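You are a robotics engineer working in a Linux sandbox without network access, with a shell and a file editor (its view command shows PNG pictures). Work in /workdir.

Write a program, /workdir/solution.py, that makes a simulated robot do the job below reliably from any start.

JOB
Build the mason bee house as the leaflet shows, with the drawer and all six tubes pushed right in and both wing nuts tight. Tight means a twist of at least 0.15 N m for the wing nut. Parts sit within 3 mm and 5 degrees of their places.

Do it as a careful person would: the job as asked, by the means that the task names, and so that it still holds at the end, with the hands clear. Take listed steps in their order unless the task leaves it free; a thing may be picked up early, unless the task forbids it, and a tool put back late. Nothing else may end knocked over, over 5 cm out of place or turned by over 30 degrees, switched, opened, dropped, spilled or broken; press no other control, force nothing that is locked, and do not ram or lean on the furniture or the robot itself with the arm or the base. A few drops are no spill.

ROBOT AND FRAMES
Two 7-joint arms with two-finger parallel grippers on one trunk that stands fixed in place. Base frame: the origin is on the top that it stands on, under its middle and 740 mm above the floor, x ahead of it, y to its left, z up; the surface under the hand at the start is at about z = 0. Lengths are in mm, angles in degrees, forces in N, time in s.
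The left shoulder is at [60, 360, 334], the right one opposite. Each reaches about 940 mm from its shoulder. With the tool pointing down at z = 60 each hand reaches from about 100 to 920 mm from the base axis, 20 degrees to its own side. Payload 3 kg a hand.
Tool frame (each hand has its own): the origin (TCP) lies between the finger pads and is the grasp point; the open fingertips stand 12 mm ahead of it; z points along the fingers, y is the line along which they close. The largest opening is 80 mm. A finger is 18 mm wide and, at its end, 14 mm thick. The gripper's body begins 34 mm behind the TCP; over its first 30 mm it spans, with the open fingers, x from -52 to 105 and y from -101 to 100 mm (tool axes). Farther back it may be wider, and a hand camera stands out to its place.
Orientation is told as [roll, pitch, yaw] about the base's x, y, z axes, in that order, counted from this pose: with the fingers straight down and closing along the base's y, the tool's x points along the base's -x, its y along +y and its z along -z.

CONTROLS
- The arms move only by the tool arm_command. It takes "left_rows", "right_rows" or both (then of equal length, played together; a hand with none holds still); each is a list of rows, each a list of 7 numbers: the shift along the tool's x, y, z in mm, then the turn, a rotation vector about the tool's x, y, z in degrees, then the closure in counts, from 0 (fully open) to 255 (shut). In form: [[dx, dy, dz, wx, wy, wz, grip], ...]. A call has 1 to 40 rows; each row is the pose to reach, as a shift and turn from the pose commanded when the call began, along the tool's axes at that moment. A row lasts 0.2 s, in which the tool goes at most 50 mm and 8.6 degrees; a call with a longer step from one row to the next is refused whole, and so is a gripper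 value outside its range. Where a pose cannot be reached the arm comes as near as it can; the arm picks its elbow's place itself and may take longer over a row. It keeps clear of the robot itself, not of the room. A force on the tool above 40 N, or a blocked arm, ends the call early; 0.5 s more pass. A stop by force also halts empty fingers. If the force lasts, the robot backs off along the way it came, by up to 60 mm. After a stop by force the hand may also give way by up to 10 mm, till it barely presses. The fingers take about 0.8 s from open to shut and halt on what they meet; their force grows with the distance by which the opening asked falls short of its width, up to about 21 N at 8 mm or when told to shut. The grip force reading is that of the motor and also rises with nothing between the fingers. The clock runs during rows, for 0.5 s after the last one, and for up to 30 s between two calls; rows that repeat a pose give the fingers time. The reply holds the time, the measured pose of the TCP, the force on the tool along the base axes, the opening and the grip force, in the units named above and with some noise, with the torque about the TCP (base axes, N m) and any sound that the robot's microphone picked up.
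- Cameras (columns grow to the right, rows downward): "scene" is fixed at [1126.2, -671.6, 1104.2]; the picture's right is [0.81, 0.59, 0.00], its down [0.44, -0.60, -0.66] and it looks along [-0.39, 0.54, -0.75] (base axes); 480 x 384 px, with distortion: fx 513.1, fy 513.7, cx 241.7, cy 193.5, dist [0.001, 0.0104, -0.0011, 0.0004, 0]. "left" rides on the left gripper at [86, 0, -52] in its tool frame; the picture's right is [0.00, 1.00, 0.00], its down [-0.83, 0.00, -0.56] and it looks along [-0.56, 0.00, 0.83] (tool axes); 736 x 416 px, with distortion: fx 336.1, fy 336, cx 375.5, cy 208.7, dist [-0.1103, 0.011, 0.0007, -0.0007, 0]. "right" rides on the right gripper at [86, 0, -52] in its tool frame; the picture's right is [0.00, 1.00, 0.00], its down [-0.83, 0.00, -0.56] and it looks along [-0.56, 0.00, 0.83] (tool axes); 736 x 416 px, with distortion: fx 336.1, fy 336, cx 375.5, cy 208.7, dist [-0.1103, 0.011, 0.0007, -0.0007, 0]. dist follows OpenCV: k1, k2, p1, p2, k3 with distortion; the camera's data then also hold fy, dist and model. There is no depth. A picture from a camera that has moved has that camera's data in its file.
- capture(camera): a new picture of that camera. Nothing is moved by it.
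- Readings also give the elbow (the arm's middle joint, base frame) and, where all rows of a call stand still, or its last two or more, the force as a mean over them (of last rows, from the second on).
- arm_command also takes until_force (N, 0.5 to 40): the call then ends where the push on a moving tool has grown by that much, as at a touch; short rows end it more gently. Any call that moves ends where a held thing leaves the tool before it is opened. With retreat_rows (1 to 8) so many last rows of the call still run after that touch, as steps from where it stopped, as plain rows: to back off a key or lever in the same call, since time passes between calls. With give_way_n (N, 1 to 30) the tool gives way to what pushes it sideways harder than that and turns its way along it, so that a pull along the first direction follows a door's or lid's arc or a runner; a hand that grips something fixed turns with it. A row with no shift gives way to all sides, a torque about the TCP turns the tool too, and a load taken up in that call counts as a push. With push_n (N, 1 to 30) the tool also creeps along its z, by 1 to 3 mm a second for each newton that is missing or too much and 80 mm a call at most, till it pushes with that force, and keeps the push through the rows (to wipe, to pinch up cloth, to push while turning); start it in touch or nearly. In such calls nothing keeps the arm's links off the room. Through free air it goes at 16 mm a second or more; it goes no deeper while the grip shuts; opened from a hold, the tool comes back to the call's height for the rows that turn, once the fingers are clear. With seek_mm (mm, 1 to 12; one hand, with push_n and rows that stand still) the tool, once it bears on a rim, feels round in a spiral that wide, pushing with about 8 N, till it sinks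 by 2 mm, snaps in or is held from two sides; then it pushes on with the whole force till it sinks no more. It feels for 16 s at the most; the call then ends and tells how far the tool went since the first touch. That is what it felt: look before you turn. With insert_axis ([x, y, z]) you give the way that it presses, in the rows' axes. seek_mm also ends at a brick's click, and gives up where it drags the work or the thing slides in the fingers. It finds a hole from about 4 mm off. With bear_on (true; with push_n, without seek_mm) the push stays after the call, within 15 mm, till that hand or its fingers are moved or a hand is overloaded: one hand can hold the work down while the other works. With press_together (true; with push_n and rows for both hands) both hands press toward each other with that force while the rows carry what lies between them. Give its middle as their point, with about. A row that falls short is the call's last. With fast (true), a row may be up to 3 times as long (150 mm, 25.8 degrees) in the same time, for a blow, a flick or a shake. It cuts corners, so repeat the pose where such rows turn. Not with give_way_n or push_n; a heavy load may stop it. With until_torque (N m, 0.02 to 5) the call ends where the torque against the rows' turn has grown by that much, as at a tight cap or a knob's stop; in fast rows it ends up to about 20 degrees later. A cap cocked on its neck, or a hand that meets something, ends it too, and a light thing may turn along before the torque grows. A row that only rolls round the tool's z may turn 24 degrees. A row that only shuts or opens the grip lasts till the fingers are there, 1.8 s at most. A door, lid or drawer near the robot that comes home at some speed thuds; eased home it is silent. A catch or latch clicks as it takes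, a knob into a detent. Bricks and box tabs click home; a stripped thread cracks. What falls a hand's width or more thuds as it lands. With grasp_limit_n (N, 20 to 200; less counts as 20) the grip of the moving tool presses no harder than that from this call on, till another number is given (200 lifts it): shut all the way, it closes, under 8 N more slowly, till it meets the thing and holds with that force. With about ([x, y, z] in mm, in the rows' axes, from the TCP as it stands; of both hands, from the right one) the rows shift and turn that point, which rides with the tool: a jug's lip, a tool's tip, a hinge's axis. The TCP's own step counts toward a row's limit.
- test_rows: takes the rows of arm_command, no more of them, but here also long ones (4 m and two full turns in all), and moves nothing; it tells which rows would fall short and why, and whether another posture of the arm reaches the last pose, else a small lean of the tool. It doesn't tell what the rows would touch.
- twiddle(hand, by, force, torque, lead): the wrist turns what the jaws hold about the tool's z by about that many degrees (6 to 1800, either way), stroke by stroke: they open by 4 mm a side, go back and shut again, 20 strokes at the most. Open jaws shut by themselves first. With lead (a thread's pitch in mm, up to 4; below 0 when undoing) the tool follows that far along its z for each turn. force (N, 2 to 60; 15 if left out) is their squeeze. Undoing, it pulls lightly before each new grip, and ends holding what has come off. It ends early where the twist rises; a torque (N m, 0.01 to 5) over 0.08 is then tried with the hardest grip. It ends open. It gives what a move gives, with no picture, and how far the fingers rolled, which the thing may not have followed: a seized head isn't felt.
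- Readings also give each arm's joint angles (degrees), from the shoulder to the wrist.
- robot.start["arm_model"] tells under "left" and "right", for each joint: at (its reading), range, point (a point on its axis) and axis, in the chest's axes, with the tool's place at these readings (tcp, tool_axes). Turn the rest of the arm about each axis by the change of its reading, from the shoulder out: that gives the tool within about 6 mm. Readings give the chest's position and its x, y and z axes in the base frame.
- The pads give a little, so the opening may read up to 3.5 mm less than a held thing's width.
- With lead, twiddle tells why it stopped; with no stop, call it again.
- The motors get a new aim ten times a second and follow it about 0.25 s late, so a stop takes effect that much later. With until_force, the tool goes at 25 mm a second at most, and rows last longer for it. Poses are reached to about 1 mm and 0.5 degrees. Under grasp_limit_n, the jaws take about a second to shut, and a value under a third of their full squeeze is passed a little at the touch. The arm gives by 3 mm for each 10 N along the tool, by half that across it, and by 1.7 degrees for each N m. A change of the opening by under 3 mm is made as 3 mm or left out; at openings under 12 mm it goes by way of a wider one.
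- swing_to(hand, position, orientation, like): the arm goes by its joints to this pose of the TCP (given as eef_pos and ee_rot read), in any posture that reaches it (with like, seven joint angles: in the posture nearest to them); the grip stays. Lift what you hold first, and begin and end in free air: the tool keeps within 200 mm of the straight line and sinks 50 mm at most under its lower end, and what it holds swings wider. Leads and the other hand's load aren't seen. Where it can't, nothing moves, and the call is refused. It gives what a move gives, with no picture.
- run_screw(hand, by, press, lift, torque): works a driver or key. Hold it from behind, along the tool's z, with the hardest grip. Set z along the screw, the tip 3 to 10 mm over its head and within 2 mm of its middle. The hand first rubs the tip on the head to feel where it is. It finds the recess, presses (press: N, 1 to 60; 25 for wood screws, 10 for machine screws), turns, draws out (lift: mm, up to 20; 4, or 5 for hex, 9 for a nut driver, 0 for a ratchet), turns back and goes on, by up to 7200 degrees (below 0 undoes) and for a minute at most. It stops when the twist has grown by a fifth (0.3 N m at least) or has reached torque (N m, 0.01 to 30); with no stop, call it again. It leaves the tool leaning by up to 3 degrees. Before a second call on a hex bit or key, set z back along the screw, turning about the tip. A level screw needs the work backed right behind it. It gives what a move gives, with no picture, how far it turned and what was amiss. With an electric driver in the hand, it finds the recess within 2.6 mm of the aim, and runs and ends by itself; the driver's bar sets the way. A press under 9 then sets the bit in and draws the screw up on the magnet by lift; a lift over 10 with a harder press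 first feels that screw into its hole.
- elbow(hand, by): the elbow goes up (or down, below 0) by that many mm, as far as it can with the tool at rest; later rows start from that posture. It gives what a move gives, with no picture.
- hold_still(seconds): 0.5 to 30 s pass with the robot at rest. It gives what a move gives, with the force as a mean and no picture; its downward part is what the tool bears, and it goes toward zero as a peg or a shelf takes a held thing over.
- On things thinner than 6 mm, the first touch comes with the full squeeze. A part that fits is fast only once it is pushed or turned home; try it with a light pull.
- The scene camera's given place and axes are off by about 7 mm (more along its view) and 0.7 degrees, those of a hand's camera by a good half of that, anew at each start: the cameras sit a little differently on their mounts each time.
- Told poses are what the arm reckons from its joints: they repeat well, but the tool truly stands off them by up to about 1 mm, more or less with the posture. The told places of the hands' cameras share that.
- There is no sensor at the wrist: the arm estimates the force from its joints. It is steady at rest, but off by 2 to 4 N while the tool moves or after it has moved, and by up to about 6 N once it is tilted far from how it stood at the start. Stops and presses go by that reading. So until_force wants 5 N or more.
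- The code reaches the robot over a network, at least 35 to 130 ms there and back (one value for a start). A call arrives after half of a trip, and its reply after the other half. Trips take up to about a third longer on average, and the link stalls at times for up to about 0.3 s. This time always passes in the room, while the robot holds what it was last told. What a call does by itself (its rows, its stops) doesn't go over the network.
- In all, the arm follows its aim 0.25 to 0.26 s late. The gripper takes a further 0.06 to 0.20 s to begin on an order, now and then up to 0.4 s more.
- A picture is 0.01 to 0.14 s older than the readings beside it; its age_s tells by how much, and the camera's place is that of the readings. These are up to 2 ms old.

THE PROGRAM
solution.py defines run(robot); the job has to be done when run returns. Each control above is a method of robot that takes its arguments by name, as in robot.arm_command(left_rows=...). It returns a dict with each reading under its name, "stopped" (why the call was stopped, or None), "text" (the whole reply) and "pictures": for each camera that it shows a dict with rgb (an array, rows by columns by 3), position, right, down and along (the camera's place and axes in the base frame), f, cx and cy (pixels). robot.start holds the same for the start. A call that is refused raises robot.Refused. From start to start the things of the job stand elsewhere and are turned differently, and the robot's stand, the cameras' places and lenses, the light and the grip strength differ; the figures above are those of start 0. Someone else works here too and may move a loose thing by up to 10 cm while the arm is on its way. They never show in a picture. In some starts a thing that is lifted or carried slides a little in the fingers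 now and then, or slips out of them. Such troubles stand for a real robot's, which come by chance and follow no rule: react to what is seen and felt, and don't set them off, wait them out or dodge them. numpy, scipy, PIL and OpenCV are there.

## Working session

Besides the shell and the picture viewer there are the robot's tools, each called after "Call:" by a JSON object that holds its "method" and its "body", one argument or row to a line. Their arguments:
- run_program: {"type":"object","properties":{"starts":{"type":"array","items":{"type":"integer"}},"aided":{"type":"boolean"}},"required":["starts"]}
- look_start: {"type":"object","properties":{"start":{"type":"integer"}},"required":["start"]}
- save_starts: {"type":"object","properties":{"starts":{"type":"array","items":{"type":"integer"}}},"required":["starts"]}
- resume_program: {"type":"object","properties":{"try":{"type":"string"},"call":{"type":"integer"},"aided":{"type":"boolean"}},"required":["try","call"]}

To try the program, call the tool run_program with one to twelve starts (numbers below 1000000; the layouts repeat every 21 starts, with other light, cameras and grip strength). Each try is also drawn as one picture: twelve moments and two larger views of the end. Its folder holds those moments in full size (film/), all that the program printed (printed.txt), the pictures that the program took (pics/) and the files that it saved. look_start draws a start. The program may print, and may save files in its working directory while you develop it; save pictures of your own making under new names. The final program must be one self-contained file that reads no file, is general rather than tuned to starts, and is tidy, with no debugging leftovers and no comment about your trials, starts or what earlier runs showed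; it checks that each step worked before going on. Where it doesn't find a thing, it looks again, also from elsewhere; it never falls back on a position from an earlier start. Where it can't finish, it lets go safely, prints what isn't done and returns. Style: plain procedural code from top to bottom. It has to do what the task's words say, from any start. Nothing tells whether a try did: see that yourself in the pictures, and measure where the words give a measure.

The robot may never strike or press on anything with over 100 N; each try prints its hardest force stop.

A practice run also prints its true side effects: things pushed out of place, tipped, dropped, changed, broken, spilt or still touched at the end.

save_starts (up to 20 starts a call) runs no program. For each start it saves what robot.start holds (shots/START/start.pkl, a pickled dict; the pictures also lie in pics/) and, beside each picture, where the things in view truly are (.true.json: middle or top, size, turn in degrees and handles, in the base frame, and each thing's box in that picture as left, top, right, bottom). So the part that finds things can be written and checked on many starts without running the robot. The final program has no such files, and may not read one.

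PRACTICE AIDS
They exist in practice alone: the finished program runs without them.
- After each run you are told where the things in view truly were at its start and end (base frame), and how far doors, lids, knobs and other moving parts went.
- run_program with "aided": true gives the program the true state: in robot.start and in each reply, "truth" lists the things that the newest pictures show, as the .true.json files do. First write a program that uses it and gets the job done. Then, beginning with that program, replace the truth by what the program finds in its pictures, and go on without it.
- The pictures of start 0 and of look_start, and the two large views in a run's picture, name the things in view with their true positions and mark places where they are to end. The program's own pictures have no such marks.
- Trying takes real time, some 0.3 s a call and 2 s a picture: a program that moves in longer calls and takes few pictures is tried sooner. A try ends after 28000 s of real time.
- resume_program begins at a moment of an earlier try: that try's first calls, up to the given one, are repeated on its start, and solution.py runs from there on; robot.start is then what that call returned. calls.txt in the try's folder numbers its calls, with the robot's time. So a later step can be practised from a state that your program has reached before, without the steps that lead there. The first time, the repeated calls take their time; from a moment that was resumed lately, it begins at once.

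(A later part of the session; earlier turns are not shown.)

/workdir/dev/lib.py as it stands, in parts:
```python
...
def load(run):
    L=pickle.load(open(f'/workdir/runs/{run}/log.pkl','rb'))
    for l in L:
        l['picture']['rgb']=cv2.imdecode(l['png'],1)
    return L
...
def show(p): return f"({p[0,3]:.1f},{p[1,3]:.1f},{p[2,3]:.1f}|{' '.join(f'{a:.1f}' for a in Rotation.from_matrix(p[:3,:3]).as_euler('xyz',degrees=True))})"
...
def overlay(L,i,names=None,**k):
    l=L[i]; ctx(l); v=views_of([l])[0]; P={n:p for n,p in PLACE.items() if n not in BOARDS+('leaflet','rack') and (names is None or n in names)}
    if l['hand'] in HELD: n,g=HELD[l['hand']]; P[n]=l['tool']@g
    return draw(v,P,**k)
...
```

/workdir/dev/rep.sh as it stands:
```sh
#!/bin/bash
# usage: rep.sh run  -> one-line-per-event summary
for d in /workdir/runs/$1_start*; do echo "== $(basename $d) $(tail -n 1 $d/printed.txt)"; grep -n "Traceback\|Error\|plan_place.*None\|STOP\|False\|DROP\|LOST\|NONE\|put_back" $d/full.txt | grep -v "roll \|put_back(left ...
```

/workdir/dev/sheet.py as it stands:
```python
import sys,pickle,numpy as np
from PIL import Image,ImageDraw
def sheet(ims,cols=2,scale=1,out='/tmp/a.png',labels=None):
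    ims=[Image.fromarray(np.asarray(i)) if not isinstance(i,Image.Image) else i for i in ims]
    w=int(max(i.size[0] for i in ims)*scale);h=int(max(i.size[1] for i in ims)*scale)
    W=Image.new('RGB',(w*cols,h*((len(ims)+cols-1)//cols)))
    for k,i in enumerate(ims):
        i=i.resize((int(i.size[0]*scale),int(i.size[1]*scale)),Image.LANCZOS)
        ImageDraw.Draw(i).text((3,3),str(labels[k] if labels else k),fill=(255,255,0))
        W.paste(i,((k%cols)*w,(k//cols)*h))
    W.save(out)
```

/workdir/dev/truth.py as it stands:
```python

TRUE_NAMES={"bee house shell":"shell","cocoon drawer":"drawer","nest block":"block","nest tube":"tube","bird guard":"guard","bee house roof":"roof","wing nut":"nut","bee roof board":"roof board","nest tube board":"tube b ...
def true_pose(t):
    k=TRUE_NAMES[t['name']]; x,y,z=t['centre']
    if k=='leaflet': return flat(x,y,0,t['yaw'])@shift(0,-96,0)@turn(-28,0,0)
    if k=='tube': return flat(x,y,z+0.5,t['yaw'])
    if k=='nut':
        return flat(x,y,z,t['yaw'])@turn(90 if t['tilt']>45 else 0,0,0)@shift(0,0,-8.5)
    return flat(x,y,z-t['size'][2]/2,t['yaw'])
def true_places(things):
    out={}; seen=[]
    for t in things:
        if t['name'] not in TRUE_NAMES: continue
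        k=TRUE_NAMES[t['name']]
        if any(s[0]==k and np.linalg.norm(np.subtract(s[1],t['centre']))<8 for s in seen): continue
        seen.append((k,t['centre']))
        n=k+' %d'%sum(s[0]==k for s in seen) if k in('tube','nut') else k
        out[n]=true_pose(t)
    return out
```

```bash
cd /workdir && dev/rep.sh 045 | cut -c1-150; grep -n "MARK guard" runs/045_start159/full.txt; sed -n '/MARK guard/,$p' runs/045_start159/full.txt | cut -c1-160 | head -90
```

```text
== 045_start154 built. cpu 114
1:find(block) -> False c24
2:find(block) -> False c28
6:plan_place nut 1 (507.8,-151.9,6.9|90.0 0.0 121.4) -> None 0s
10:  STOP c97 right [515.0, -149.1, 15.0] F[-1.8, -1.4, 1.5]  the force on the tool changed by 
11:  STOP c99 right [515.7, -148.3, 17.7] F[-1.4, -0.3, 2.1]  the force on the tool passed its 
18:  STOP c118 right [509.7, -204.6, 20.1] F[-0.9, 0.2, 1.3]  the force on the tool changed by 
148:  STOP c592 left [486.7, -124.8, 147.5] F[-1.2, 1.1, 2.7]  the force on the tool changed by 
149:press_down(left,guard) -> False c593
152:  STOP c601 left [486.6, -124.7, 147.3] F[-1.6, 0.8, 3.9]  the force on the tool changed by 
153:press_down(left,guard) -> False c602
160:  STOP c618 right [506.5, -225.4, 22.6] F[-1.9, 0.8, 1.0]  the force on the tool changed by 
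167:  STOP c641 left [344.6, -202.4, 12.4] F[-0.7, 0.9, 1.9]  the force on the tool changed by 
184:  STOP c723 right [504.3, -241.0, 20.1] F[-0.9, 1.5, 1.6]  the force on the tool changed by 
186:stand_up(nut 1) -> False c740
== 045_start155 Not done: block, tube 1, tube 2, tube 3, tube 4, tube 5, tube 6, guard, roof, nut 1, nut 2 cpu 54
23:travel(left) -> False c134
24:line_up(left,block) -> False c134
25:bring(left,block) -> False c134
30:line_up(left,block) -> False c145
31:bring(left,block) -> False c145
32:put_back left block c145
33:travel(left) -> False c145
34:travel(left) -> False c147
35:fell_in(left,block) -> False c152
36:find(block) -> False c156
37:find(block) -> False c198
38:find_again(block) -> False c198
== 045_start156 built. cpu 162
1:find(block) -> False c24
2:find(block) -> False c28
9:  STOP c101 right [418.9, -174.8, 20.2] F[0.8, -1.4, 3.2]  the force on the tool changed by 
16:  STOP c122 right [474.9, -143.6, 14.9] F[2.7, -0.6, 1.8]  the force on the tool changed by 
146:  STOP c599 left [502.0, -126.6, 147.4] F[0.3, 1.3, 1.5]  the force on the tool changed by 
147:press_down(left,guard) -> False c600
154:  STOP c617 right [404.4, -184.6, 22.9] F[3.2, -0.7, 1.0]  the force on the tool changed by 
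155:  STOP c619 right [404.7, -184.9, 25.8] F[2.0, -2.3, 4.2]  the force on the tool passed its 
162:  STOP c638 right [517.9, -183.1, 22.7] F[0.7, 0.1, 1.0]  the force on the tool changed by 
163:  v94-94 nut 2 r7 NONE [ 516. -198.    8.]
164:  v94 nut 2 LOST(0.0,0.0,0.0|0.0 0.0 0.0) 0.15
165:move(nut 2,right) -> False c647
171:take(right,nut 2) -> False c659
172:move(nut 2,right) -> False c659
== 045_start159 Not done: nut 1, nut 2 cpu 183
1:find(block) -> False c25
2:find(block) -> False c29
6:plan_place nut 2 (519.7,-59.6,6.9|90.0 0.0 118.2) -> None 0s
10:  STOP c100 right [527.1, -61.1, 22.9] F[1.0, 1.1, 2.0]  the force on the tool changed by 
14:plan_place nut 2 (646.2,-22.4,6.9|90.0 0.0 148.1) -> None 2s
16:arrange(nut 2) -> False c109
147:  STOP c600 left [498.8, -29.7, 147.5] F[0.3, 2.4, 0.7]  the force on the tool changed by 
148:press_down(left,guard) -> False c601
155:  STOP c618 right [444.3, -96.2, 23.0] F[-0.3, 0.3, 1.7]  the force on the tool changed by 
162:  STOP c640 right [416.4, -90.4, 40.8] F[-0.7, -0.6, 1.0]  the force on the tool changed by 
163:take(right,nut 1) -> False c641
164:move(nut 1,right) -> False c641
170:  STOP c663 right [416.5, -90.6, 20.5] F[0.4, -0.6, 0.7]  the force on the tool changed by 
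177:  STOP c686 right [653.9, -15.0, 14.9] F[0.1, 0.1, 1.3]  the force on the tool changed by 
== 045_start161 Not done: guard, roof, nut 1, nut 2 cpu 49
45:enter(right,tube 1) -> False c219
141:  STOP c557 left [505.7, -22.2, 147.7] F[0.8, 0.3, -1.1]  the force on the tool changed by 
142:press_down(left,guard) -> False c558
145:  STOP c564 left [505.5, -22.4, 147.5] F[-0.4, -0.1, 1.7]  the force on the tool changed by 
146:press_down(left,guard) -> False c565
149:  STOP c571 left [504.0, -22.0, 147.6] F[-2.0, -2.7, -1.6]  the force on the tool changed by 
150:press_down(left,guard) -> False c572
== 045_start163 built. cpu 132
4:plan_place nut 2 (542.6,-140.3,6.9|90.0 0.0 57.1) -> None 0s
8:  STOP c50 right [548.6, -145.4, 14.6] F[0.8, -1.1, 1.0]  the force on the tool changed by 
15:  STOP c71 right [517.6, -196.7, 19.9] F[-1.1, 1.3, -0.9]  the force on the tool changed by 
38:travel(left) -> False c171
39:line_up(left,block) -> False c171
40:bring(left,block) -> False c171
41:travel(left) -> False c171
42:put_back left block c171
43:fell_in(left,block) -> False c175
44:find(block) -> False c179
85:  STOP c379 right [694.4, -292.8, 54.8] F[1.1, 1.3, -1.6]  the held thing left the tool; the
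86:DROPPED tube 3 (634.1,-292.3,8.0|0.0 0.0 89.7) 380
87:fell_in(right,tube 3) -> False c380
160:  STOP c640 left [515.2, -126.0, 147.0] F[-1.1, 0.6, 4.3]  the force on the tool changed by 
== 045_start165 Not done: roof, nut 1, nut 2 cpu 64
41:line_up(right,tube 1) -> False c205
42:bring(right,tube 1) -> False c205
116:enter(right,tube 6) -> False c495
151:  STOP c591 right [323.7, -153.6, 20.3] F[0.4, -0.4, 2.6]  the force on the tool changed by 
158:  STOP c622 left [540.9, 0.6, 207.6] F[0.1, -0.3, 1.1]  the held thing left the tool; the
159:travel(left) -> False c622
160:line_up(left,roof) -> False c622
161:bring(left,roof) -> False c622
162:DROPPED roof (540.7,0.2,0.0|0.0 0.0 29.0) 623
163:fell_in(left,roof) -> False c623
164:find(roof) -> False c633
165:find(roof) -> False c674
166:find_again(roof) -> False c674
== 045_start166 built. cpu 113
71:enter(right,tube 3) -> False c311
145:  STOP c560 left [503.4, -119.3, 147.7] F[-0.4, 1.2, 1.6]  the force on the tool changed by 
146:press_down(left,guard) -> False c561
153:  STOP c577 right [463.6, -219.0, 23.2] F[-0.2, -0.6, 0.3]  the force on the tool changed by 
176:  STOP c679 right [455.7, -235.2, 20.7] F[-0.2, 0.4, -0.4]  the force on the tool changed by 
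178:  STOP c694 right [439.5, -140.0, 159.9] F[2.1, -0.4, 0.8]  the force on the tool changed by 
179:stand_up(nut 1) -> False c696
188:  STOP c724 left [533.9, 38.9, 161.5] F[2.6, -0.4, 1.2]  the force on the tool changed by 
192:  STOP c740 right [420.4, -71.1, 168.7] F[-0.2, -0.8, -1.5]  the force on the tool changed by 
224:  STOP c832 right [418.6, -71.6, 161.6] F[-0.8, -0.1, -1.1]  the torque grew by the amount ask
244:stand_up(nut 2) -> False c893
251:  v114 held nut 2 LOST(0.0,0.0,0.0|0.0 0.0 0.0) 0.33
252:set_on(left) -> False c919
253:put_back left nut 2 c920
== 045_start167 built. cpu 148
4:plan_place nut 1 (366.7,-164.7,6.9|90.0 0.0 56.2) -> None 9s
8:  STOP c57 right [374.1, -170.4, 14.8] F[-1.0, -1.5, -1.7]  the force on the tool changed by 
9:  STOP c59 right [373.6, -170.6, 15.6] F[-0.6, -1.7, -2.3]  the held thing left the tool; the
16:  STOP c80 right [411.2, -201.6, 20.0] F[-0.1, 0.9, -2.1]  the force on the tool changed by 
21:arrange(nut 1) -> False c89
156:  STOP c578 right [448.9, -202.7, 20.0] F[-1.1, -0.9, 1.8]  the force on the tool changed by 
163:  STOP c601 right [430.7, -234.5, 19.8] F[0.9, -0.6, 0.3]  the force on the tool changed by 
170:  STOP c624 right [515.9, -181.1, 22.4] F[-0.3, -1.1, 0.4]  the force on the tool changed by 
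174:plan_place nut 2 (523.7,-243.1,25.0|180.0 0.0 35.0) -> None 1s
176:arrange(nut 2) -> False c633
190:  STOP c703 right [437.3, -247.8, 20.1] F[1.2, -0.5, -0.7]  the force on the tool changed by 
192:stand_up(nut 1) -> False c720
201:  STOP c748 left [600.6, 25.2, 161.1] F[0.4, 1.6, -0.9]  the force on the tool changed by 
205:  STOP c764 right [462.2, -50.7, 167.4] F[1.1, -2.6, 2.1]  the force on the tool changed by 
c912 swing r False left the tool; the commanded pose is now the measured one']
151:MARK guard call=604 t=870.9
MARK guard call=604 t=870.9
plan_place nut 1 (450.1,-98.6,14.9|90.0 0.0 -122.5) -> (425.1,-90.1,14.9|90.0 -0.0 -62.6) right lift 10 2s
  v91-91 nut 1 r7 (450.9,-99.3,14.9|90.0 0.0 -122.3) 0.13 0.44
  v91 nut 1 (0.2,0.0,-1.1|0.0 0.3 0.0) 0.44
  STOP c618 right [444.3, -96.2, 23.0] F[-0.3, 0.3, 1.7]  the force on the tool changed by 
  v92-92 nut 1 r7 (423.7,-88.9,14.9|90.0 0.0 -68.0) 0.25 0.58
  v92 nut 1 (-1.8,0.0,0.7|0.0 -5.4 -0.0) 0.58
move(nut 1,right) -> True c627
plan_place nut 1 (423.7,-88.9,14.9|90.0 0.0 -68.0) -> (425.1,-107.1,14.9|90.0 0.0 -68.1) right lift 10 2s
  v93-93 nut 1 r7 (423.6,-88.2,14.9|90.0 0.0 -69.7) 0.40 0.54
  v93 nut 1 (-0.6,0.0,-0.2|0.0 -1.7 -0.0) 0.54
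  STOP c640 right [416.4, -90.4, 40.8] F[-0.7, -0.6, 1.0]  the force on the tool changed by 
take(right,nut 1) -> False c641
move(nut 1,right) -> False c641
  v94-95 nut 1 r25 (423.5,-88.4,14.9|90.0 -0.0 -69.9) 0.40 0.59
find_again(nut 1) -> True c650
plan_place nut 1 (423.5,-88.4,14.9|90.0 -0.0 -69.9) -> (428.4,-105.2,14.9|90.0 0.0 -70.7) right lift 10 2s
  v96-96 nut 1 r7 (423.6,-88.0,14.9|90.0 0.0 -68.7) 0.29 0.61
  v96 nut 1 (-0.3,0.0,-0.2|0.0 1.2 0.0) 0.61
  STOP c663 right [416.5, -90.6, 20.5] F[0.4, -0.6, 0.7]  the force on the tool changed by 
  v97-97 nut 1 r7 (427.0,-102.7,14.9|90.0 0.0 -63.8) 0.44 0.67
  v97 nut 1 (-2.8,0.0,0.5|0.0 6.9 0.0) 0.67
move(nut 1,right) -> True c672
plan_place nut 2 (646.2,-22.4,6.9|90.0 0.0 148.1) -> (650.5,-23.1,6.9|90.0 0.0 117.3) right lift 10 2s
  v98-98 nut 2 r7 (647.5,-19.8,6.9|90.0 -0.0 135.1) 0.20 0.50
  v98 nut 2 (0.2,0.0,2.9|0.0 -13.0 -0.0) 0.50
  STOP c686 right [653.9, -15.0, 14.9] F[0.1, 0.1, 1.3]  the force on the tool changed by 
  v99-99 nut 2 r7 (650.9,-22.3,6.9|90.0 0.0 121.1) 0.08 0.41
  v99 nut 2 (0.5,0.0,0.7|0.0 3.8 0.0) 0.41
move(nut 2,right) -> True c695
  v100 shell (0.3,0.1,0.0|0.0 0.0 0.1) 0.78
  v101 roof (0.8,0.1,0.9|-0.1 0.6 -0.0) 0.85
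  v102 held roof (1.1,0.4,0.3|-0.0 -0.2 -0.1) 0.79
  v103 held roof (0.0,-0.2,-0.1|-0.0 -0.1 -0.0) 0.78
  v104 held roof (-0.0,0.0,0.0|0.0 0.0 -0.0) 0.80
  v105 held roof (0.0,0.4,0.0|-0.0 0.0 0.0) 0.77
enter(left,roof) -> True c739
short_of_home(roof) = 2.2 c743
MARK roof call=743 t=1059.9
  v107-108 nut 1 r25 (426.8,-102.2,14.9|90.0 0.0 -61.3) 0.48 0.54
find_again(nut 1) -> True c751
  v109-109 nut 1 r7 (427.3,-102.3,14.9|90.0 0.0 -62.7) 0.43 0.54
  v109 nut 1 (0.3,0.0,-0.4|0.0 -1.4 -0.0) 0.54
  STOP c765 right [414.6, -108.8, 21.9] F[-0.5, -1.2, 2.0]  the force on the tool changed by 
take(right,nut 1) -> False c769
stand_up(nut 1) -> False c769
  v110-111 nut 1 r25 (439.0,-114.9,8.0|0.0 0.0 139.3) 0.57 0.89
find_again(nut 1) -> True c778
plan_place nut 1 (439.0,-114.9,8.0|0.0 0.0 139.3) -> (429.7,-119.3,8.0|0.0 0.0 138.2) right lift 10 2s
  v112-112 nut 1 r7 NONE [ 439. -115.    8.]
  v112 nut 1 LOST(0.0,0.0,0.0|0.0 0.0 0.0) 0.00
take(right,nut 1) -> False c783
move(nut 1,right) -> False c783
  v113-114 nut 1 r25 NONE [ 439. -115.    8.]
  v118-119 nut 1 r14 (493.2,-138.5,8.0|0.0 0.0 138.4) 0.59 0.77
find_again(nut 1) -> True c811
plan_place nut 1 (493.2,-138.5,8.0|0.0 0.0 138.4) -> (497.4,-137.6,8.0|0.0 0.0 167.4) right lift 10 2s
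  v120-120 nut 1 r7 (493.3,-138.0,8.0|0.0 0.0 137.7) 0.52 0.82
  v120 nut 1 (0.2,-0.4,0.0|0.0 0.0 -0.8) 0.82
  v121-121 nut 1 r7 (497.3,-137.3,8.0|0.0 0.0 167.8) 0.45 0.69
  v121 nut 1 (0.1,-0.2,0.0|0.0 0.0 0.5) 0.69
move(nut 1,right) -> True c832
  v122-122 nut 1 r7 (497.6,-137.6,8.0|0.0 0.0 19.8) 0.47 0.58
  v122 nut 1 (-0.3,0.2,0.0|0.0 0.0 -148.0) 0.58
take(right,nut 1) -> False c846
stand_up(nut 1) -> False c846
  v123-124 nut 1 r25 (500.2,-144.1,8.0|0.0 0.0 126.4) 0.53 0.88
find_again(nut 1) -> True c857
  v125-125 nut 1 r7 (500.2,-143.6,8.0|0.0 0.0 126.6) 0.56 0.91
  v125 nut 1 (0.4,-0.2,0.0|0.0 0.0 0.3) 0.91
  v126 held nut 1 (0.0,-0.4,-0.2|0.0 -0.0 -0.8) 0.59
  v126 roof LOST(0.0,0.0,0.0|0.0 0.0 0.0) 0.01
set_on(right) -> False c877
put_back right nut 1 c878
  v127-128 nut 1 r25 (500.4,-142.9,8.0|0.0 0.0 126.1) 0.58 0.86
find_again(nut 1) -> True c892
  v129-129 nut 1 r7 (500.3,-142.7,8.0|0.0 0.0 126.7) 0.58 0.88
  v129 nut 1 (0.2,-0.1,0.0|0.0 0.0 0.6) 0.88
  v130 held nut 1 (0.1,0.2,0.0|-0.0 -0.0 0.4) 0.75
  v130 roof LOST(0.0,0.0,0.0|0.0 0.0 0.0) 0.02
set_on(right) -> False c912
put_back right nut 1 c913
  v131-132 nut 1 r25 (500.6,-141.8,8.0|0.0 0.0 126.4) 0.55 0.86
find_again(nut 1) -> True c927
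  v133-133 nut 1 r7 (500.4,-141.6,8.0|0.0 0.0 127.0) 0.55 0.91
  v133 nut 1 (0.3,0.1,0.0|0.0 0.0 0.6) 0.91
  v134 held nut 1 (0.0,-0.2,-0.0|-0.0 -0.0 -0.2) 0.77
  v134 roof LOST(0.0,0.0,0.0|0.0 0.0 0.0) 0.01
set_on(right) -> False c947
put_back right nut 1 c948
```

```bash
cd /workdir && cat > /tmp/a.py <<'E'
exec(open('/workdir/dev/lib.py').read())
L=load('045_start159')
ims=[overlay(L,i,['roof']) for i in (105,106,107,110,122,126)]
im=np.vstack([np.hstack(ims[i:i+2]) for i in (0,2,4)])
cv2.imwrite('/tmp/o.png',im[...,::-1])
E
python /tmp/a.py; grep -n "^c7[2-9][0-9]\|^c8[0-7][0-9]" runs/045_start159/moves.txt | cut -c1-210 | sed -n '1,200p' | awk 'NR<30 || /False/'; tail -20 runs/045_start159/printed.txt | cut -c1-300
```

```text
408:c721 arm_c l True [497.9, 38.9, 194.7] [-0.1, 0.3, -90.3] q[35, 10, 1, 128, -1, 42, -54] F[1.0, 2.1, -3.4] g21.8  []
409:c722 arm_c l True [498.2, 38.7, 184.0] [-0.1, 0.3, -90.3] q[35, 11, 1, 128, -1, 41, -54] F[0.1, 2.4, -2.6] g21.8  []
410:c724 arm_c l True [498.1, 38.7, 184.2] [-0.1, 0.3, -90.3] q[35, 11, 1, 128, -1, 41, -54] F[0.1, 2.4, -2.5] g21.8  []
411:c726 arm_c l True [498.3, 38.7, 184.2] [-0.4, 0.1, -89.9] q[35, 11, 1, 128, 0, 41, -54] F[0.2, 2.4, -2.4] g21.8  []
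412:c730 arm_c l True [498.2, 39.6, 184.2] [0.0, 0.4, -90.3] q[35, 11, 1, 128, -1, 41, -54] F[0.5, 3.2, -2.6] g21.8  []
413:c732 arm_c l True [497.9, 38.2, 183.6] [-0.1, 0.4, -90.3] q[35, 11, 1, 128, -1, 41, -53] F[0.4, 2.7, -2.7] g21.8  []
414:c734 arm_c l True [498.4, 39.7, 182.9] [-0.1, 0.3, -90.3] q[35, 11, 1, 128, -1, 41, -54] F[0.3, 2.3, -2.4] g21.8  []
415:c736 arm_c l True [497.8, 38.7, 171.2] [-0.1, 0.4, -90.3] q[35, 13, 1, 128, -1, 39, -53] F[-0.8, 2.5, -1.8] g21.8  []
416:c739 arm_c l True [498.5, 38.6, 160.6] [-0.1, 0.3, -90.0] q[35, 14, 1, 128, -1, 38, -53] F[-1.8, 3.1, 3.3] g21.8  []
417:c740 arm_c l True [498.4, 38.6, 160.8] [-0.2, 0.3, -90.0] q[35, 14, 1, 128, -1, 38, -53] F[0.6, 2.6, 0.5] g40.0  []
418:c741 arm_c l True [497.8, 38.3, 202.6] [-0.2, 0.3, -90.0] q[34, 9, 2, 127, -1, 44, -53] F[0.9, 2.2, 0.5] g40.0  []
419:c744 arm_c r True [399.8, -449.9, 420.0] [0.1, 0.1, 0.0] q[-16, -38, 1, 141, 1, 77, -15] F[-0.5, 0.0, 0.2] g79.9  []
420:c745 swing l True [399.6, 449.9, 420.0] [-0.2, 0.0, 0.2] q[-16, -38, 1, 141, 1, 77, -16] F[0.8, 1.9, -1.5] g40.0 [-16, -38, 1, 141, 1, 77, -15] []
421:c746 swing r True [418.3, -108.4, 134.5] [0.1, 0.2, 60.1] q[28, 3, 6, 149, -1, 28, -24] F[-0.8, -0.4, 0.0] g79.9 [35, 3, 1, 149, 0, 27, -25] []
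422:c749 swing r True [359.6, -106.5, 159.2] [0.2, -15.0, 0.1] q[32, -9, 6, 163, -30, 16, 67] F[0.0, -0.4, 1.5] g79.9 [36, -9, 3, 163, -32, 17, 69] []
423:c752 arm_c r True [359.7, -106.4, 159.1] [0.2, -14.9, 0.2] q[32, -9, 6, 163, -30, 16, 67] F[0.0, -0.2, 1.5] g42.2  []
424:c753 arm_c r True [359.6, -106.4, 159.1] [0.2, -14.9, 0.2] q[32, -9, 6, 163, -30, 16, 67] F[-0.1, -0.3, 1.5] g42.2  []
425:c754 swing r True [378.5, -144.6, 77.0] [0.1, -10.0, 28.6] q[36, 8, -5, 163, -14, -2, 16] F[-0.5, 0.2, 1.4] g42.2 [37, 8, -6, 163, -14, -2, 17] []
426:c755 arm_c r True [414.6, -109.0, 78.7] [0.0, -9.9, 28.6] q[34, 13, -1, 155, -11, 3, 16] F[-1.4, 0.1, 0.8] g42.2  []
427:c758 arm_c r True [414.5, -108.8, 50.9] [-0.2, -9.9, 27.3] q[39, 18, -5, 153, -12, -2, 19] F[-0.9, -0.3, 2.1] g42.2  []
428:c760 arm_c r True [414.4, -109.0, 50.7] [-0.2, -9.9, 27.3] q[39, 18, -5, 154, -12, -2, 19] F[-0.9, -0.2, 2.1] g42.2  []
429:c762 arm_c r True [414.5, -108.9, 50.9] [0.3, -10.4, 27.2] q[38, 18, -4, 154, -12, -2, 19] F[-1.1, -0.1, 0.6] g42.2  []
430:c764 arm_c r True [414.3, -109.1, 25.2] [-0.2, -9.8, 27.3] q[40, 24, -6, 152, -12, -5, 19] F[-0.1, -0.3, 1.4] g42.2  []
431:c765 arm_c r False [414.6, -108.8, 21.9] [-0.2, -9.8, 27.3] q[40, 24, -6, 152, -12, -6, 19] F[-0.5, -1.2, 2.0] g42.2  ["stopped in row 6 (right hand): the force on the tool changed by as much as was asked; 
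432:c766 arm_c r True [414.5, -108.8, 22.1] [-0.2, -9.8, 27.3] q[40, 24, -6, 152, -12, -6, 19] F[0.0, -0.7, 1.8] g42.2  []
433:c767 arm_c r True [414.4, -108.8, 21.9] [-0.2, -9.8, 27.3] q[40, 24, -6, 152, -12, -6, 19] F[0.3, 0.2, 0.4] g12.6  []
434:c768 arm_c r True [414.5, -108.8, 21.9] [-0.2, -9.8, 27.3] q[40, 24, -6, 152, -12, -6, 19] F[0.4, 0.3, 0.4] g42.5  []
435:c769 arm_c r True [414.3, -109.1, 78.3] [0.3, -10.0, 27.3] q[35, 13, -2, 155, -11, 2, 17] F[-1.3, 0.1, 0.4] g42.5  []
436:c770 arm_c r True [414.3, -109.0, 78.3] [0.3, -10.1, 27.3] q[35, 13, -2, 155, -11, 2, 17] F[-1.1, 0.1, 0.4] g79.9  []
Not done: nut 1, nut 2 cpu 183
```

View /tmp/o.png

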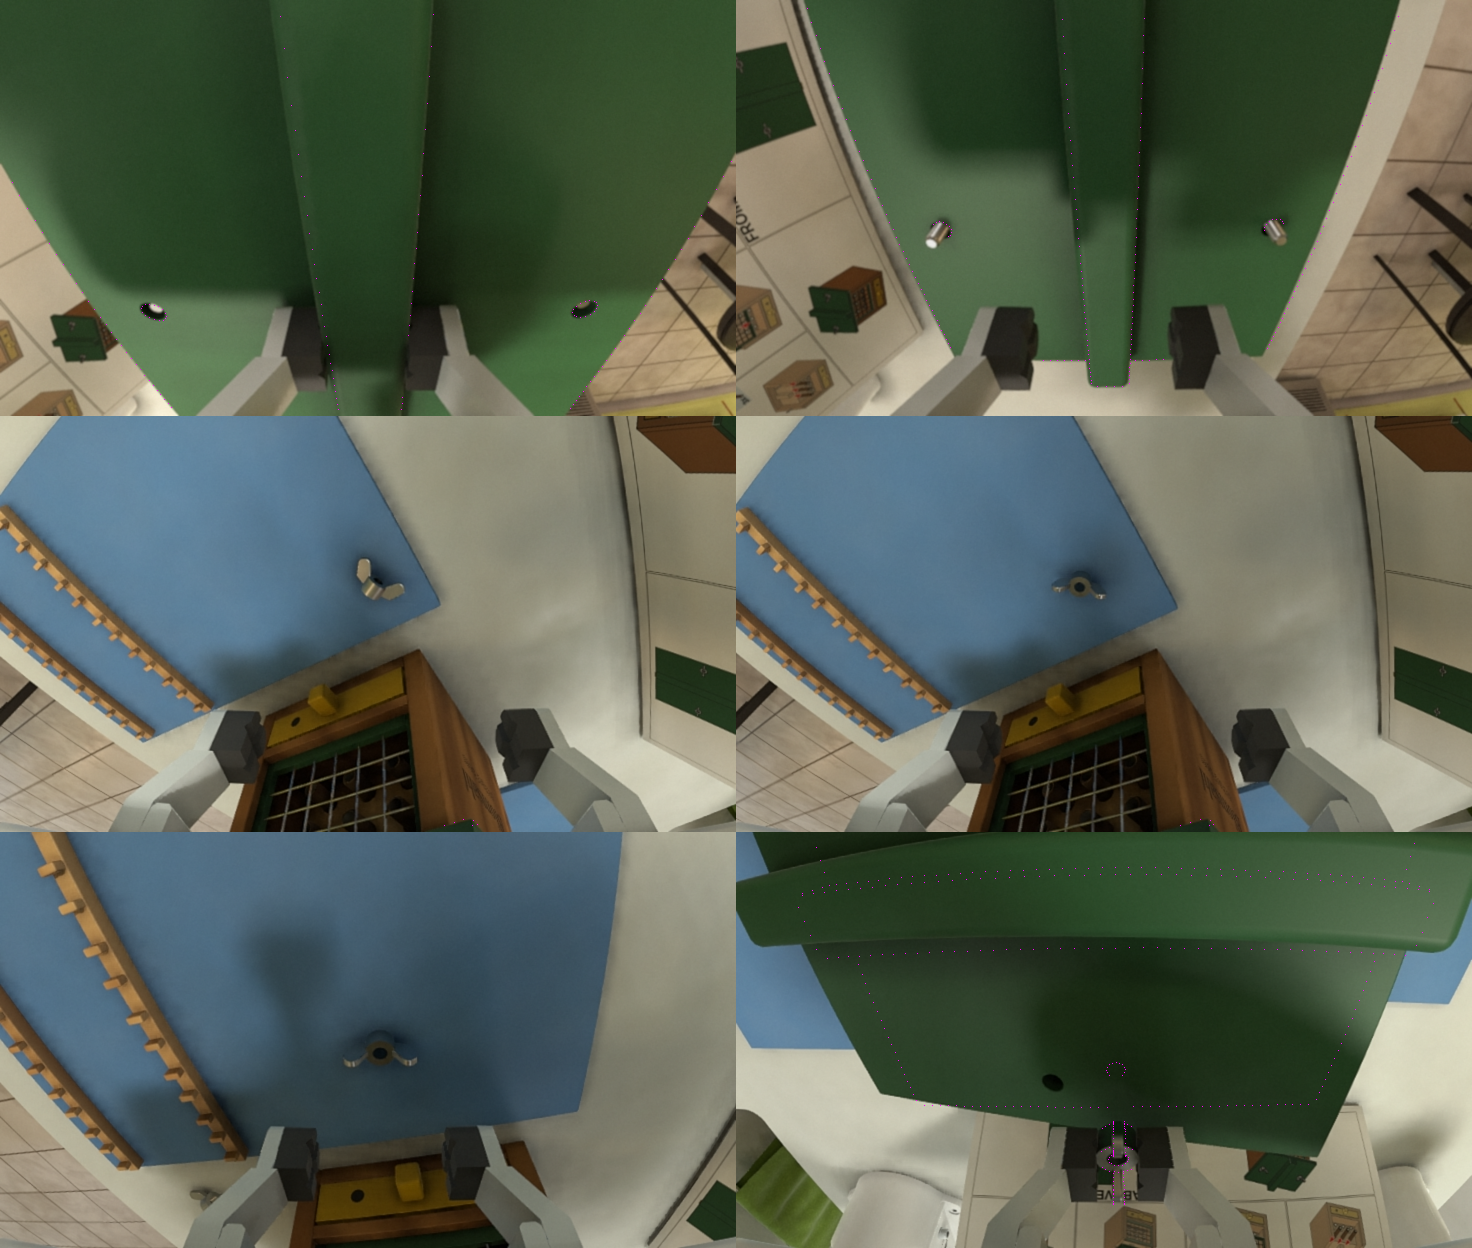

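```bash
cd /workdir && awk -F' ' '{n=substr($1,2)+0; if(n>=769&&n<=877) print}' runs/045_start159/moves.txt | cut -c1-135; cat > /tmp/a.py <<'E'
exec(open('/workdir/dev/lib.py').read())
L=load('045_start159')
ims=[cv2.resize(overlay(L,i,['roof'],scale=2),None,fx=0.33,fy=0.33,interpolation=cv2.INTER_AREA) for i in range(108,126)]
for i,im in enumerate(ims): cv2.putText(im,str(108+i),(5,20),0,0.7,(255,255,0),2)
im=np.vstack([np.hstack(ims[i:i+3]) for i in range(0,18,3)])
cv2.imwrite('/tmp/o.png',im[...,::-1])
print(show(L[126]['place']['shell']),show(L[126]['place']['roof']))
E
python /tmp/a.py
```

```text
c769 arm_c r True [414.3, -109.1, 78.3] [0.3, -10.0, 27.3] q[35, 13, -2, 155, -11, 2, 17] F[-1.3, 0.1, 0.4] g42.5  []
c770 arm_c r True [414.3, -109.0, 78.3] [0.3, -10.1, 27.3] q[35, 13, -2, 155, -11, 2, 17] F[-1.1, 0.1, 0.4] g79.9  []
c771 arm_c r True [378.8, -144.0, 78.8] [0.3, -10.2, 27.3] q[37, 8, -6, 164, -14, -2, 18] F[1.6, 1.0, 0.2] g79.9  []
c772 arm_c r True [379.1, -145.2, 127.8] [0.3, -10.1, 27.3] q[33, -4, 0, 165, -5, 8, 11] F[-0.3, 0.0, 0.9] g79.9  []
c773 swing r True [418.2, -107.9, 134.0] [-0.2, 0.2, 59.9] q[34, 3, 1, 149, -1, 27, -24] F[0.2, -0.9, 0.2] g79.9 [35, 3, 1, 149, 0, 27,
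c776 arm_c r True [360.9, -106.4, 159.2] [0.2, -15.2, 0.1] q[26, -9, 13, 163, -28, 16, 66] F[0.8, -0.8, 1.5] g79.9  []
c779 arm_c r True [360.7, -106.4, 159.1] [0.2, -15.1, 0.2] q[26, -9, 13, 163, -28, 16, 65] F[0.8, -0.4, 1.7] g42.2  []
c780 swing r True [438.7, -114.7, 129.3] [0.2, -22.0, 49.4] q[-16, 10, 54, 156, 39, -4, -53] F[0.2, 0.1, 0.2] g42.2 [-14, 10, 53, 156, 
c781 arm_c r True [438.9, -116.0, 78.9] [-0.2, -21.8, 49.1] q[-6, 22, 43, 154, 36, -15, -53] F[-0.4, 0.8, 1.5] g42.2  []
c784 arm_c r True [438.8, -116.1, 78.9] [-0.2, -21.8, 49.1] q[-6, 22, 43, 154, 36, -15, -53] F[-0.3, 0.8, 1.6] g79.9  []
c785 arm_c r True [438.3, -116.0, 178.7] [-0.1, -22.0, 49.1] q[-24, -7, 64, 155, 56, 11, -62] F[1.4, -0.2, 0.0] g79.9  []
c786 swing r True [437.8, -116.4, 180.1] [0.2, -0.1, 60.0] q[31, -2, 2, 146, 0, 35, -28] F[-0.3, 1.2, 0.1] g79.9 [32, -2, 1, 147, 0, 35
c787 arm_c r True [438.7, -117.5, 134.0] [-0.3, 0.1, 59.9] q[31, 5, 2, 147, -1, 28, -26] F[-0.5, 0.2, 2.1] g79.9  []
c790 arm_c r True [379.0, -114.6, 159.2] [0.0, -15.0, 0.1] q[26, -8, 10, 162, -28, 16, 63] F[-0.3, -0.1, 0.6] g79.9  []
c793 arm_c r True [379.0, -114.6, 158.9] [0.0, -14.9, 0.2] q[26, -8, 10, 162, -28, 16, 63] F[-0.3, -0.1, 0.6] g79.9  []
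c794 arm_c r True [348.7, -114.9, 295.9] [0.2, -0.1, -0.3] q[40, -28, 0, 152, 0, 55, 41] F[-0.1, -0.9, -0.8] g79.9  []
c797 swing r True [484.3, -192.5, 295.6] [0.1, -0.1, 119.9] q[23, -13, -2, 139, 0, 54, -98] F[0.2, -0.3, 0.6] g79.9 [21, -13, 1, 139, 0
c800 arm_c r True [394.1, -193.6, 296.0] [-0.3, 0.0, 60.0] q[15, -29, 11, 153, 6, 56, -39] F[0.5, 0.8, 1.5] g79.9  []
c803 arm_c r True [394.2, -193.5, 295.9] [-0.2, 0.0, 60.2] q[15, -29, 11, 153, 6, 56, -39] F[0.4, 0.9, 1.5] g79.9  []
c804 arm_c r True [497.5, -138.9, 133.7] [0.2, -0.2, 119.9] q[18, 10, 8, 139, -2, 31, -91] F[-0.9, -0.9, 1.0] g79.9  []
c807 arm_c r True [496.5, -138.9, 180.0] [0.2, -0.2, 119.7] q[18, 4, 9, 139, -1, 37, -92] F[-0.1, 0.5, 0.0] g79.9  []
c808 swing r True [495.3, -135.5, 180.5] [0.0, 0.0, -60.0] q[25, 4, 3, 139, 0, 37, 88] F[0.1, -0.6, -0.1] g79.9 [27, 4, 1, 139, 0, 37, 
c809 arm_c r True [495.6, -135.4, 133.9] [0.0, 0.0, -60.0] q[25, 10, 2, 140, -1, 30, 88] F[0.5, 0.4, 0.4] g79.9  []
c812 arm_c r True [495.5, -135.5, 133.7] [0.0, 0.0, -60.0] q[25, 10, 2, 140, -1, 30, 88] F[0.4, 0.4, 0.4] g42.2  []
c813 arm_c r True [495.2, -135.6, 180.5] [0.1, -0.1, -60.0] q[24, 4, 3, 139, 0, 37, 88] F[-0.2, 0.1, -0.7] g42.2  []
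c814 swing r True [492.7, -138.3, 176.8] [0.2, 0.1, 63.2] q[19, 4, 8, 140, -1, 37, -36] F[0.0, -0.5, 0.8] g42.2 [26, 4, 1, 140, 0, 36, 
c815 arm_c r True [494.1, -138.6, 76.2] [0.0, -0.2, 63.7] q[25, 18, 2, 140, -1, 22, -36] F[-0.1, -0.2, 2.3] g42.2  []
c818 arm_c r True [493.7, -137.8, 49.4] [-0.4, 0.1, 62.7] q[26, 23, 1, 139, -2, 19, -34] F[0.0, -0.8, 1.9] g42.2  []
c820 arm_c r True [492.8, -138.2, 49.2] [0.1, -0.2, 62.8] q[25, 23, 2, 139, -2, 18, -34] F[0.0, 0.7, 0.5] g42.2  []
c822 arm_c r True [493.5, -137.9, 49.0] [0.1, -0.1, 62.7] q[25, 23, 2, 139, -2, 19, -34] F[-0.3, -0.7, -0.1] g42.2  []
c824 arm_c r True [493.1, -137.8, 22.5] [0.1, -0.1, 62.7] q[25, 27, 2, 138, -2, 15, -34] F[0.2, 0.4, 0.6] g42.2  []
c825 arm_c r True [492.9, -137.8, 22.4] [0.1, -0.1, 62.2] q[25, 27, 2, 138, -2, 15, -34] F[-0.2, 0.1, 1.2] g31.1  []
c826 arm_c r True [492.8, -138.0, 31.7] [0.1, -0.1, 62.2] q[25, 26, 2, 138, -2, 16, -34] F[0.1, 0.2, 0.3] g31.1  []
c827 arm_c r True [497.2, -137.2, 32.8] [0.3, 0.4, 92.0] q[18, 26, 7, 137, -11, 18, -57] F[0.9, -0.3, 0.4] g31.1  []
c828 arm_c r True [497.2, -138.0, 22.5] [0.3, 0.4, 92.0] q[19, 28, 6, 136, -11, 17, -57] F[0.1, 0.3, 0.3] g31.1  []
c829 arm_c r True [497.3, -137.9, 22.3] [0.3, 0.4, 92.0] q[19, 28, 6, 136, -11, 17, -57] F[0.1, 0.5, 0.0] g42.2  []
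c830 arm_c r True [496.6, -137.5, 67.5] [0.3, 0.4, 92.0] q[17, 20, 9, 138, -9, 22, -58] F[0.5, 0.5, -1.1] g42.2  []
c833 arm_c r True [496.8, -137.5, 67.3] [0.3, 0.4, 92.0] q[17, 20, 9, 138, -9, 22, -58] F[0.5, 0.3, -1.1] g42.2  []
c834 arm_c r True [497.9, -137.4, 77.0] [-0.1, 0.0, 77.8] q[19, 19, 7, 139, -6, 23, -46] F[-0.4, -0.2, -0.5] g42.2  []
c837 arm_c r True [497.9, -137.3, 49.4] [0.1, 0.3, -70.3] q[50, 25, -19, 137, 24, 21, 80] F[-1.5, -0.9, 0.5] g42.2  []
c839 arm_c r True [497.8, -137.2, 49.4] [0.1, 0.3, -70.1] q[50, 25, -19, 137, 24, 21, 80] F[-1.5, -0.9, 0.6] g42.2  []
c841 arm_c r True [497.7, -138.2, 49.7] [0.1, 0.3, -70.2] q[50, 25, -19, 137, 24, 21, 80] F[0.5, 0.5, 0.4] g42.2  []
c843 arm_c r True [497.9, -137.2, 21.0] [-0.3, -0.3, -70.1] q[48, 30, -17, 135, 26, 18, 78] F[-0.1, -0.9, 1.5] g42.2  []
c844 arm_c r True [497.7, -137.1, 20.8] [-0.3, -0.3, -70.1] q[48, 30, -17, 135, 26, 18, 78] F[-0.1, -0.6, 1.4] g11.8  []
c845 arm_c r True [497.8, -137.1, 20.8] [-0.3, -0.3, -70.1] q[48, 30, -17, 135, 26, 18, 78] F[0.0, -0.8, 1.4] g41.8  []
c846 arm_c r True [496.9, -138.4, 76.3] [0.2, 0.3, -70.6] q[52, 21, -23, 138, 20, 24, 83] F[-0.2, -2.0, -1.3] g41.8  []
c847 arm_c r True [497.4, -138.1, 76.5] [0.2, 0.3, -70.5] q[52, 21, -23, 138, 20, 24, 83] F[-0.3, -0.9, -1.4] g79.9  []
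c848 arm_c r True [497.7, -138.2, 176.5] [0.2, 0.3, -70.6] q[57, 5, -30, 139, 5, 36, 94] F[0.2, 0.0, 1.7] g79.9  []
c849 swing r True [498.6, -139.4, 180.1] [0.1, 0.0, 119.9] q[34, 4, -7, 139, 1, 37, -94] F[-1.0, 0.2, 0.9] g79.9 [26, 4, 1, 139, 0, 37,
c850 arm_c r True [498.4, -139.2, 133.9] [-0.2, 0.0, 119.9] q[33, 10, -6, 140, 2, 30, -95] F[0.2, 1.0, 0.8] g79.9  []
c853 arm_c r True [498.2, -139.4, 179.7] [-0.2, 0.0, 119.9] q[33, 4, -6, 139, 1, 37, -94] F[1.4, -0.2, -0.2] g79.9  []
c854 swing r True [496.3, -135.6, 180.1] [0.1, 0.1, -59.9] q[27, 4, 0, 139, 0, 37, 87] F[-0.3, -0.5, 0.8] g79.9 [27, 4, 1, 139, 0, 37, 
c855 arm_c r True [496.5, -135.7, 133.9] [0.1, 0.1, -59.9] q[27, 10, 0, 139, 0, 30, 87] F[-0.5, 0.4, 0.7] g79.9  []
c858 arm_c r True [496.6, -135.9, 134.0] [0.1, 0.1, -59.9] q[27, 10, 0, 139, 0, 30, 87] F[-0.5, 0.3, 0.7] g30.0  []
c859 arm_c r True [496.5, -135.9, 180.5] [0.1, 0.1, -59.9] q[27, 4, 0, 139, 0, 37, 87] F[0.2, 0.6, 1.1] g30.0  []
c860 swing r True [500.8, -143.9, 177.6] [0.1, -0.1, 126.3] q[17, 4, 9, 139, -1, 37, -99] F[0.5, -1.6, -0.1] g30.0 [25, 4, 1, 139, 0, 3
c861 arm_c r True [500.5, -144.3, 77.2] [0.1, -0.1, 126.2] q[18, 19, 8, 139, -6, 23, -96] F[0.0, -0.9, 1.0] g30.0  []
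c864 arm_c r True [499.7, -143.6, 50.1] [-0.3, -0.1, 126.7] q[18, 23, 7, 138, -8, 19, -95] F[-0.4, 0.3, 0.6] g30.0  []
c866 arm_c r True [500.0, -143.7, 50.4] [0.2, 0.4, 126.7] q[19, 23, 6, 138, -8, 20, -94] F[-0.5, -0.3, 0.4] g30.0  []
c868 arm_c r True [499.8, -143.3, 50.4] [0.1, -0.1, 126.7] q[18, 23, 7, 138, -8, 20, -95] F[0.3, 0.0, -0.1] g30.0  []
c870 arm_c r True [500.8, -143.8, 21.4] [0.1, -0.1, 126.7] q[19, 28, 6, 136, -9, 16, -94] F[0.1, -0.3, 1.0] g30.0  []
c871 arm_c r True [500.9, -143.8, 21.5] [0.1, -0.1, 126.7] q[19, 28, 6, 136, -9, 16, -94] F[0.2, -0.2, 1.2] g12.6  []
c872 arm_c r True [500.4, -144.1, 67.1] [0.1, -0.1, 126.7] q[17, 20, 8, 138, -7, 22, -95] F[0.0, 1.1, -0.1] g12.6  []
c873 arm_c r True [500.0, -143.5, 229.5] [-0.1, 0.0, 126.7] q[14, -2, 12, 137, 1, 44, -101] F[-0.3, -0.3, -0.1] g12.6  []
c874 swing r True [431.2, 40.1, 229.5] [0.3, -0.1, 179.9] q[45, 7, 2, 126, -1, 48, -132] F[-0.8, -1.3, 0.6] g12.6 [47, 7, 1, 126, 0, 47
c875 arm_c r True [431.2, 39.0, 194.7] [-0.4, 0.1, 179.8] q[44, 10, 3, 128, 0, 42, -132] F[-1.1, -1.6, 0.8] g12.6  []
(498.8,45.0,-0.2|0.0 -0.0 -0.1) (498.8,39.0,135.8|0.0 -0.0 -0.1)
```

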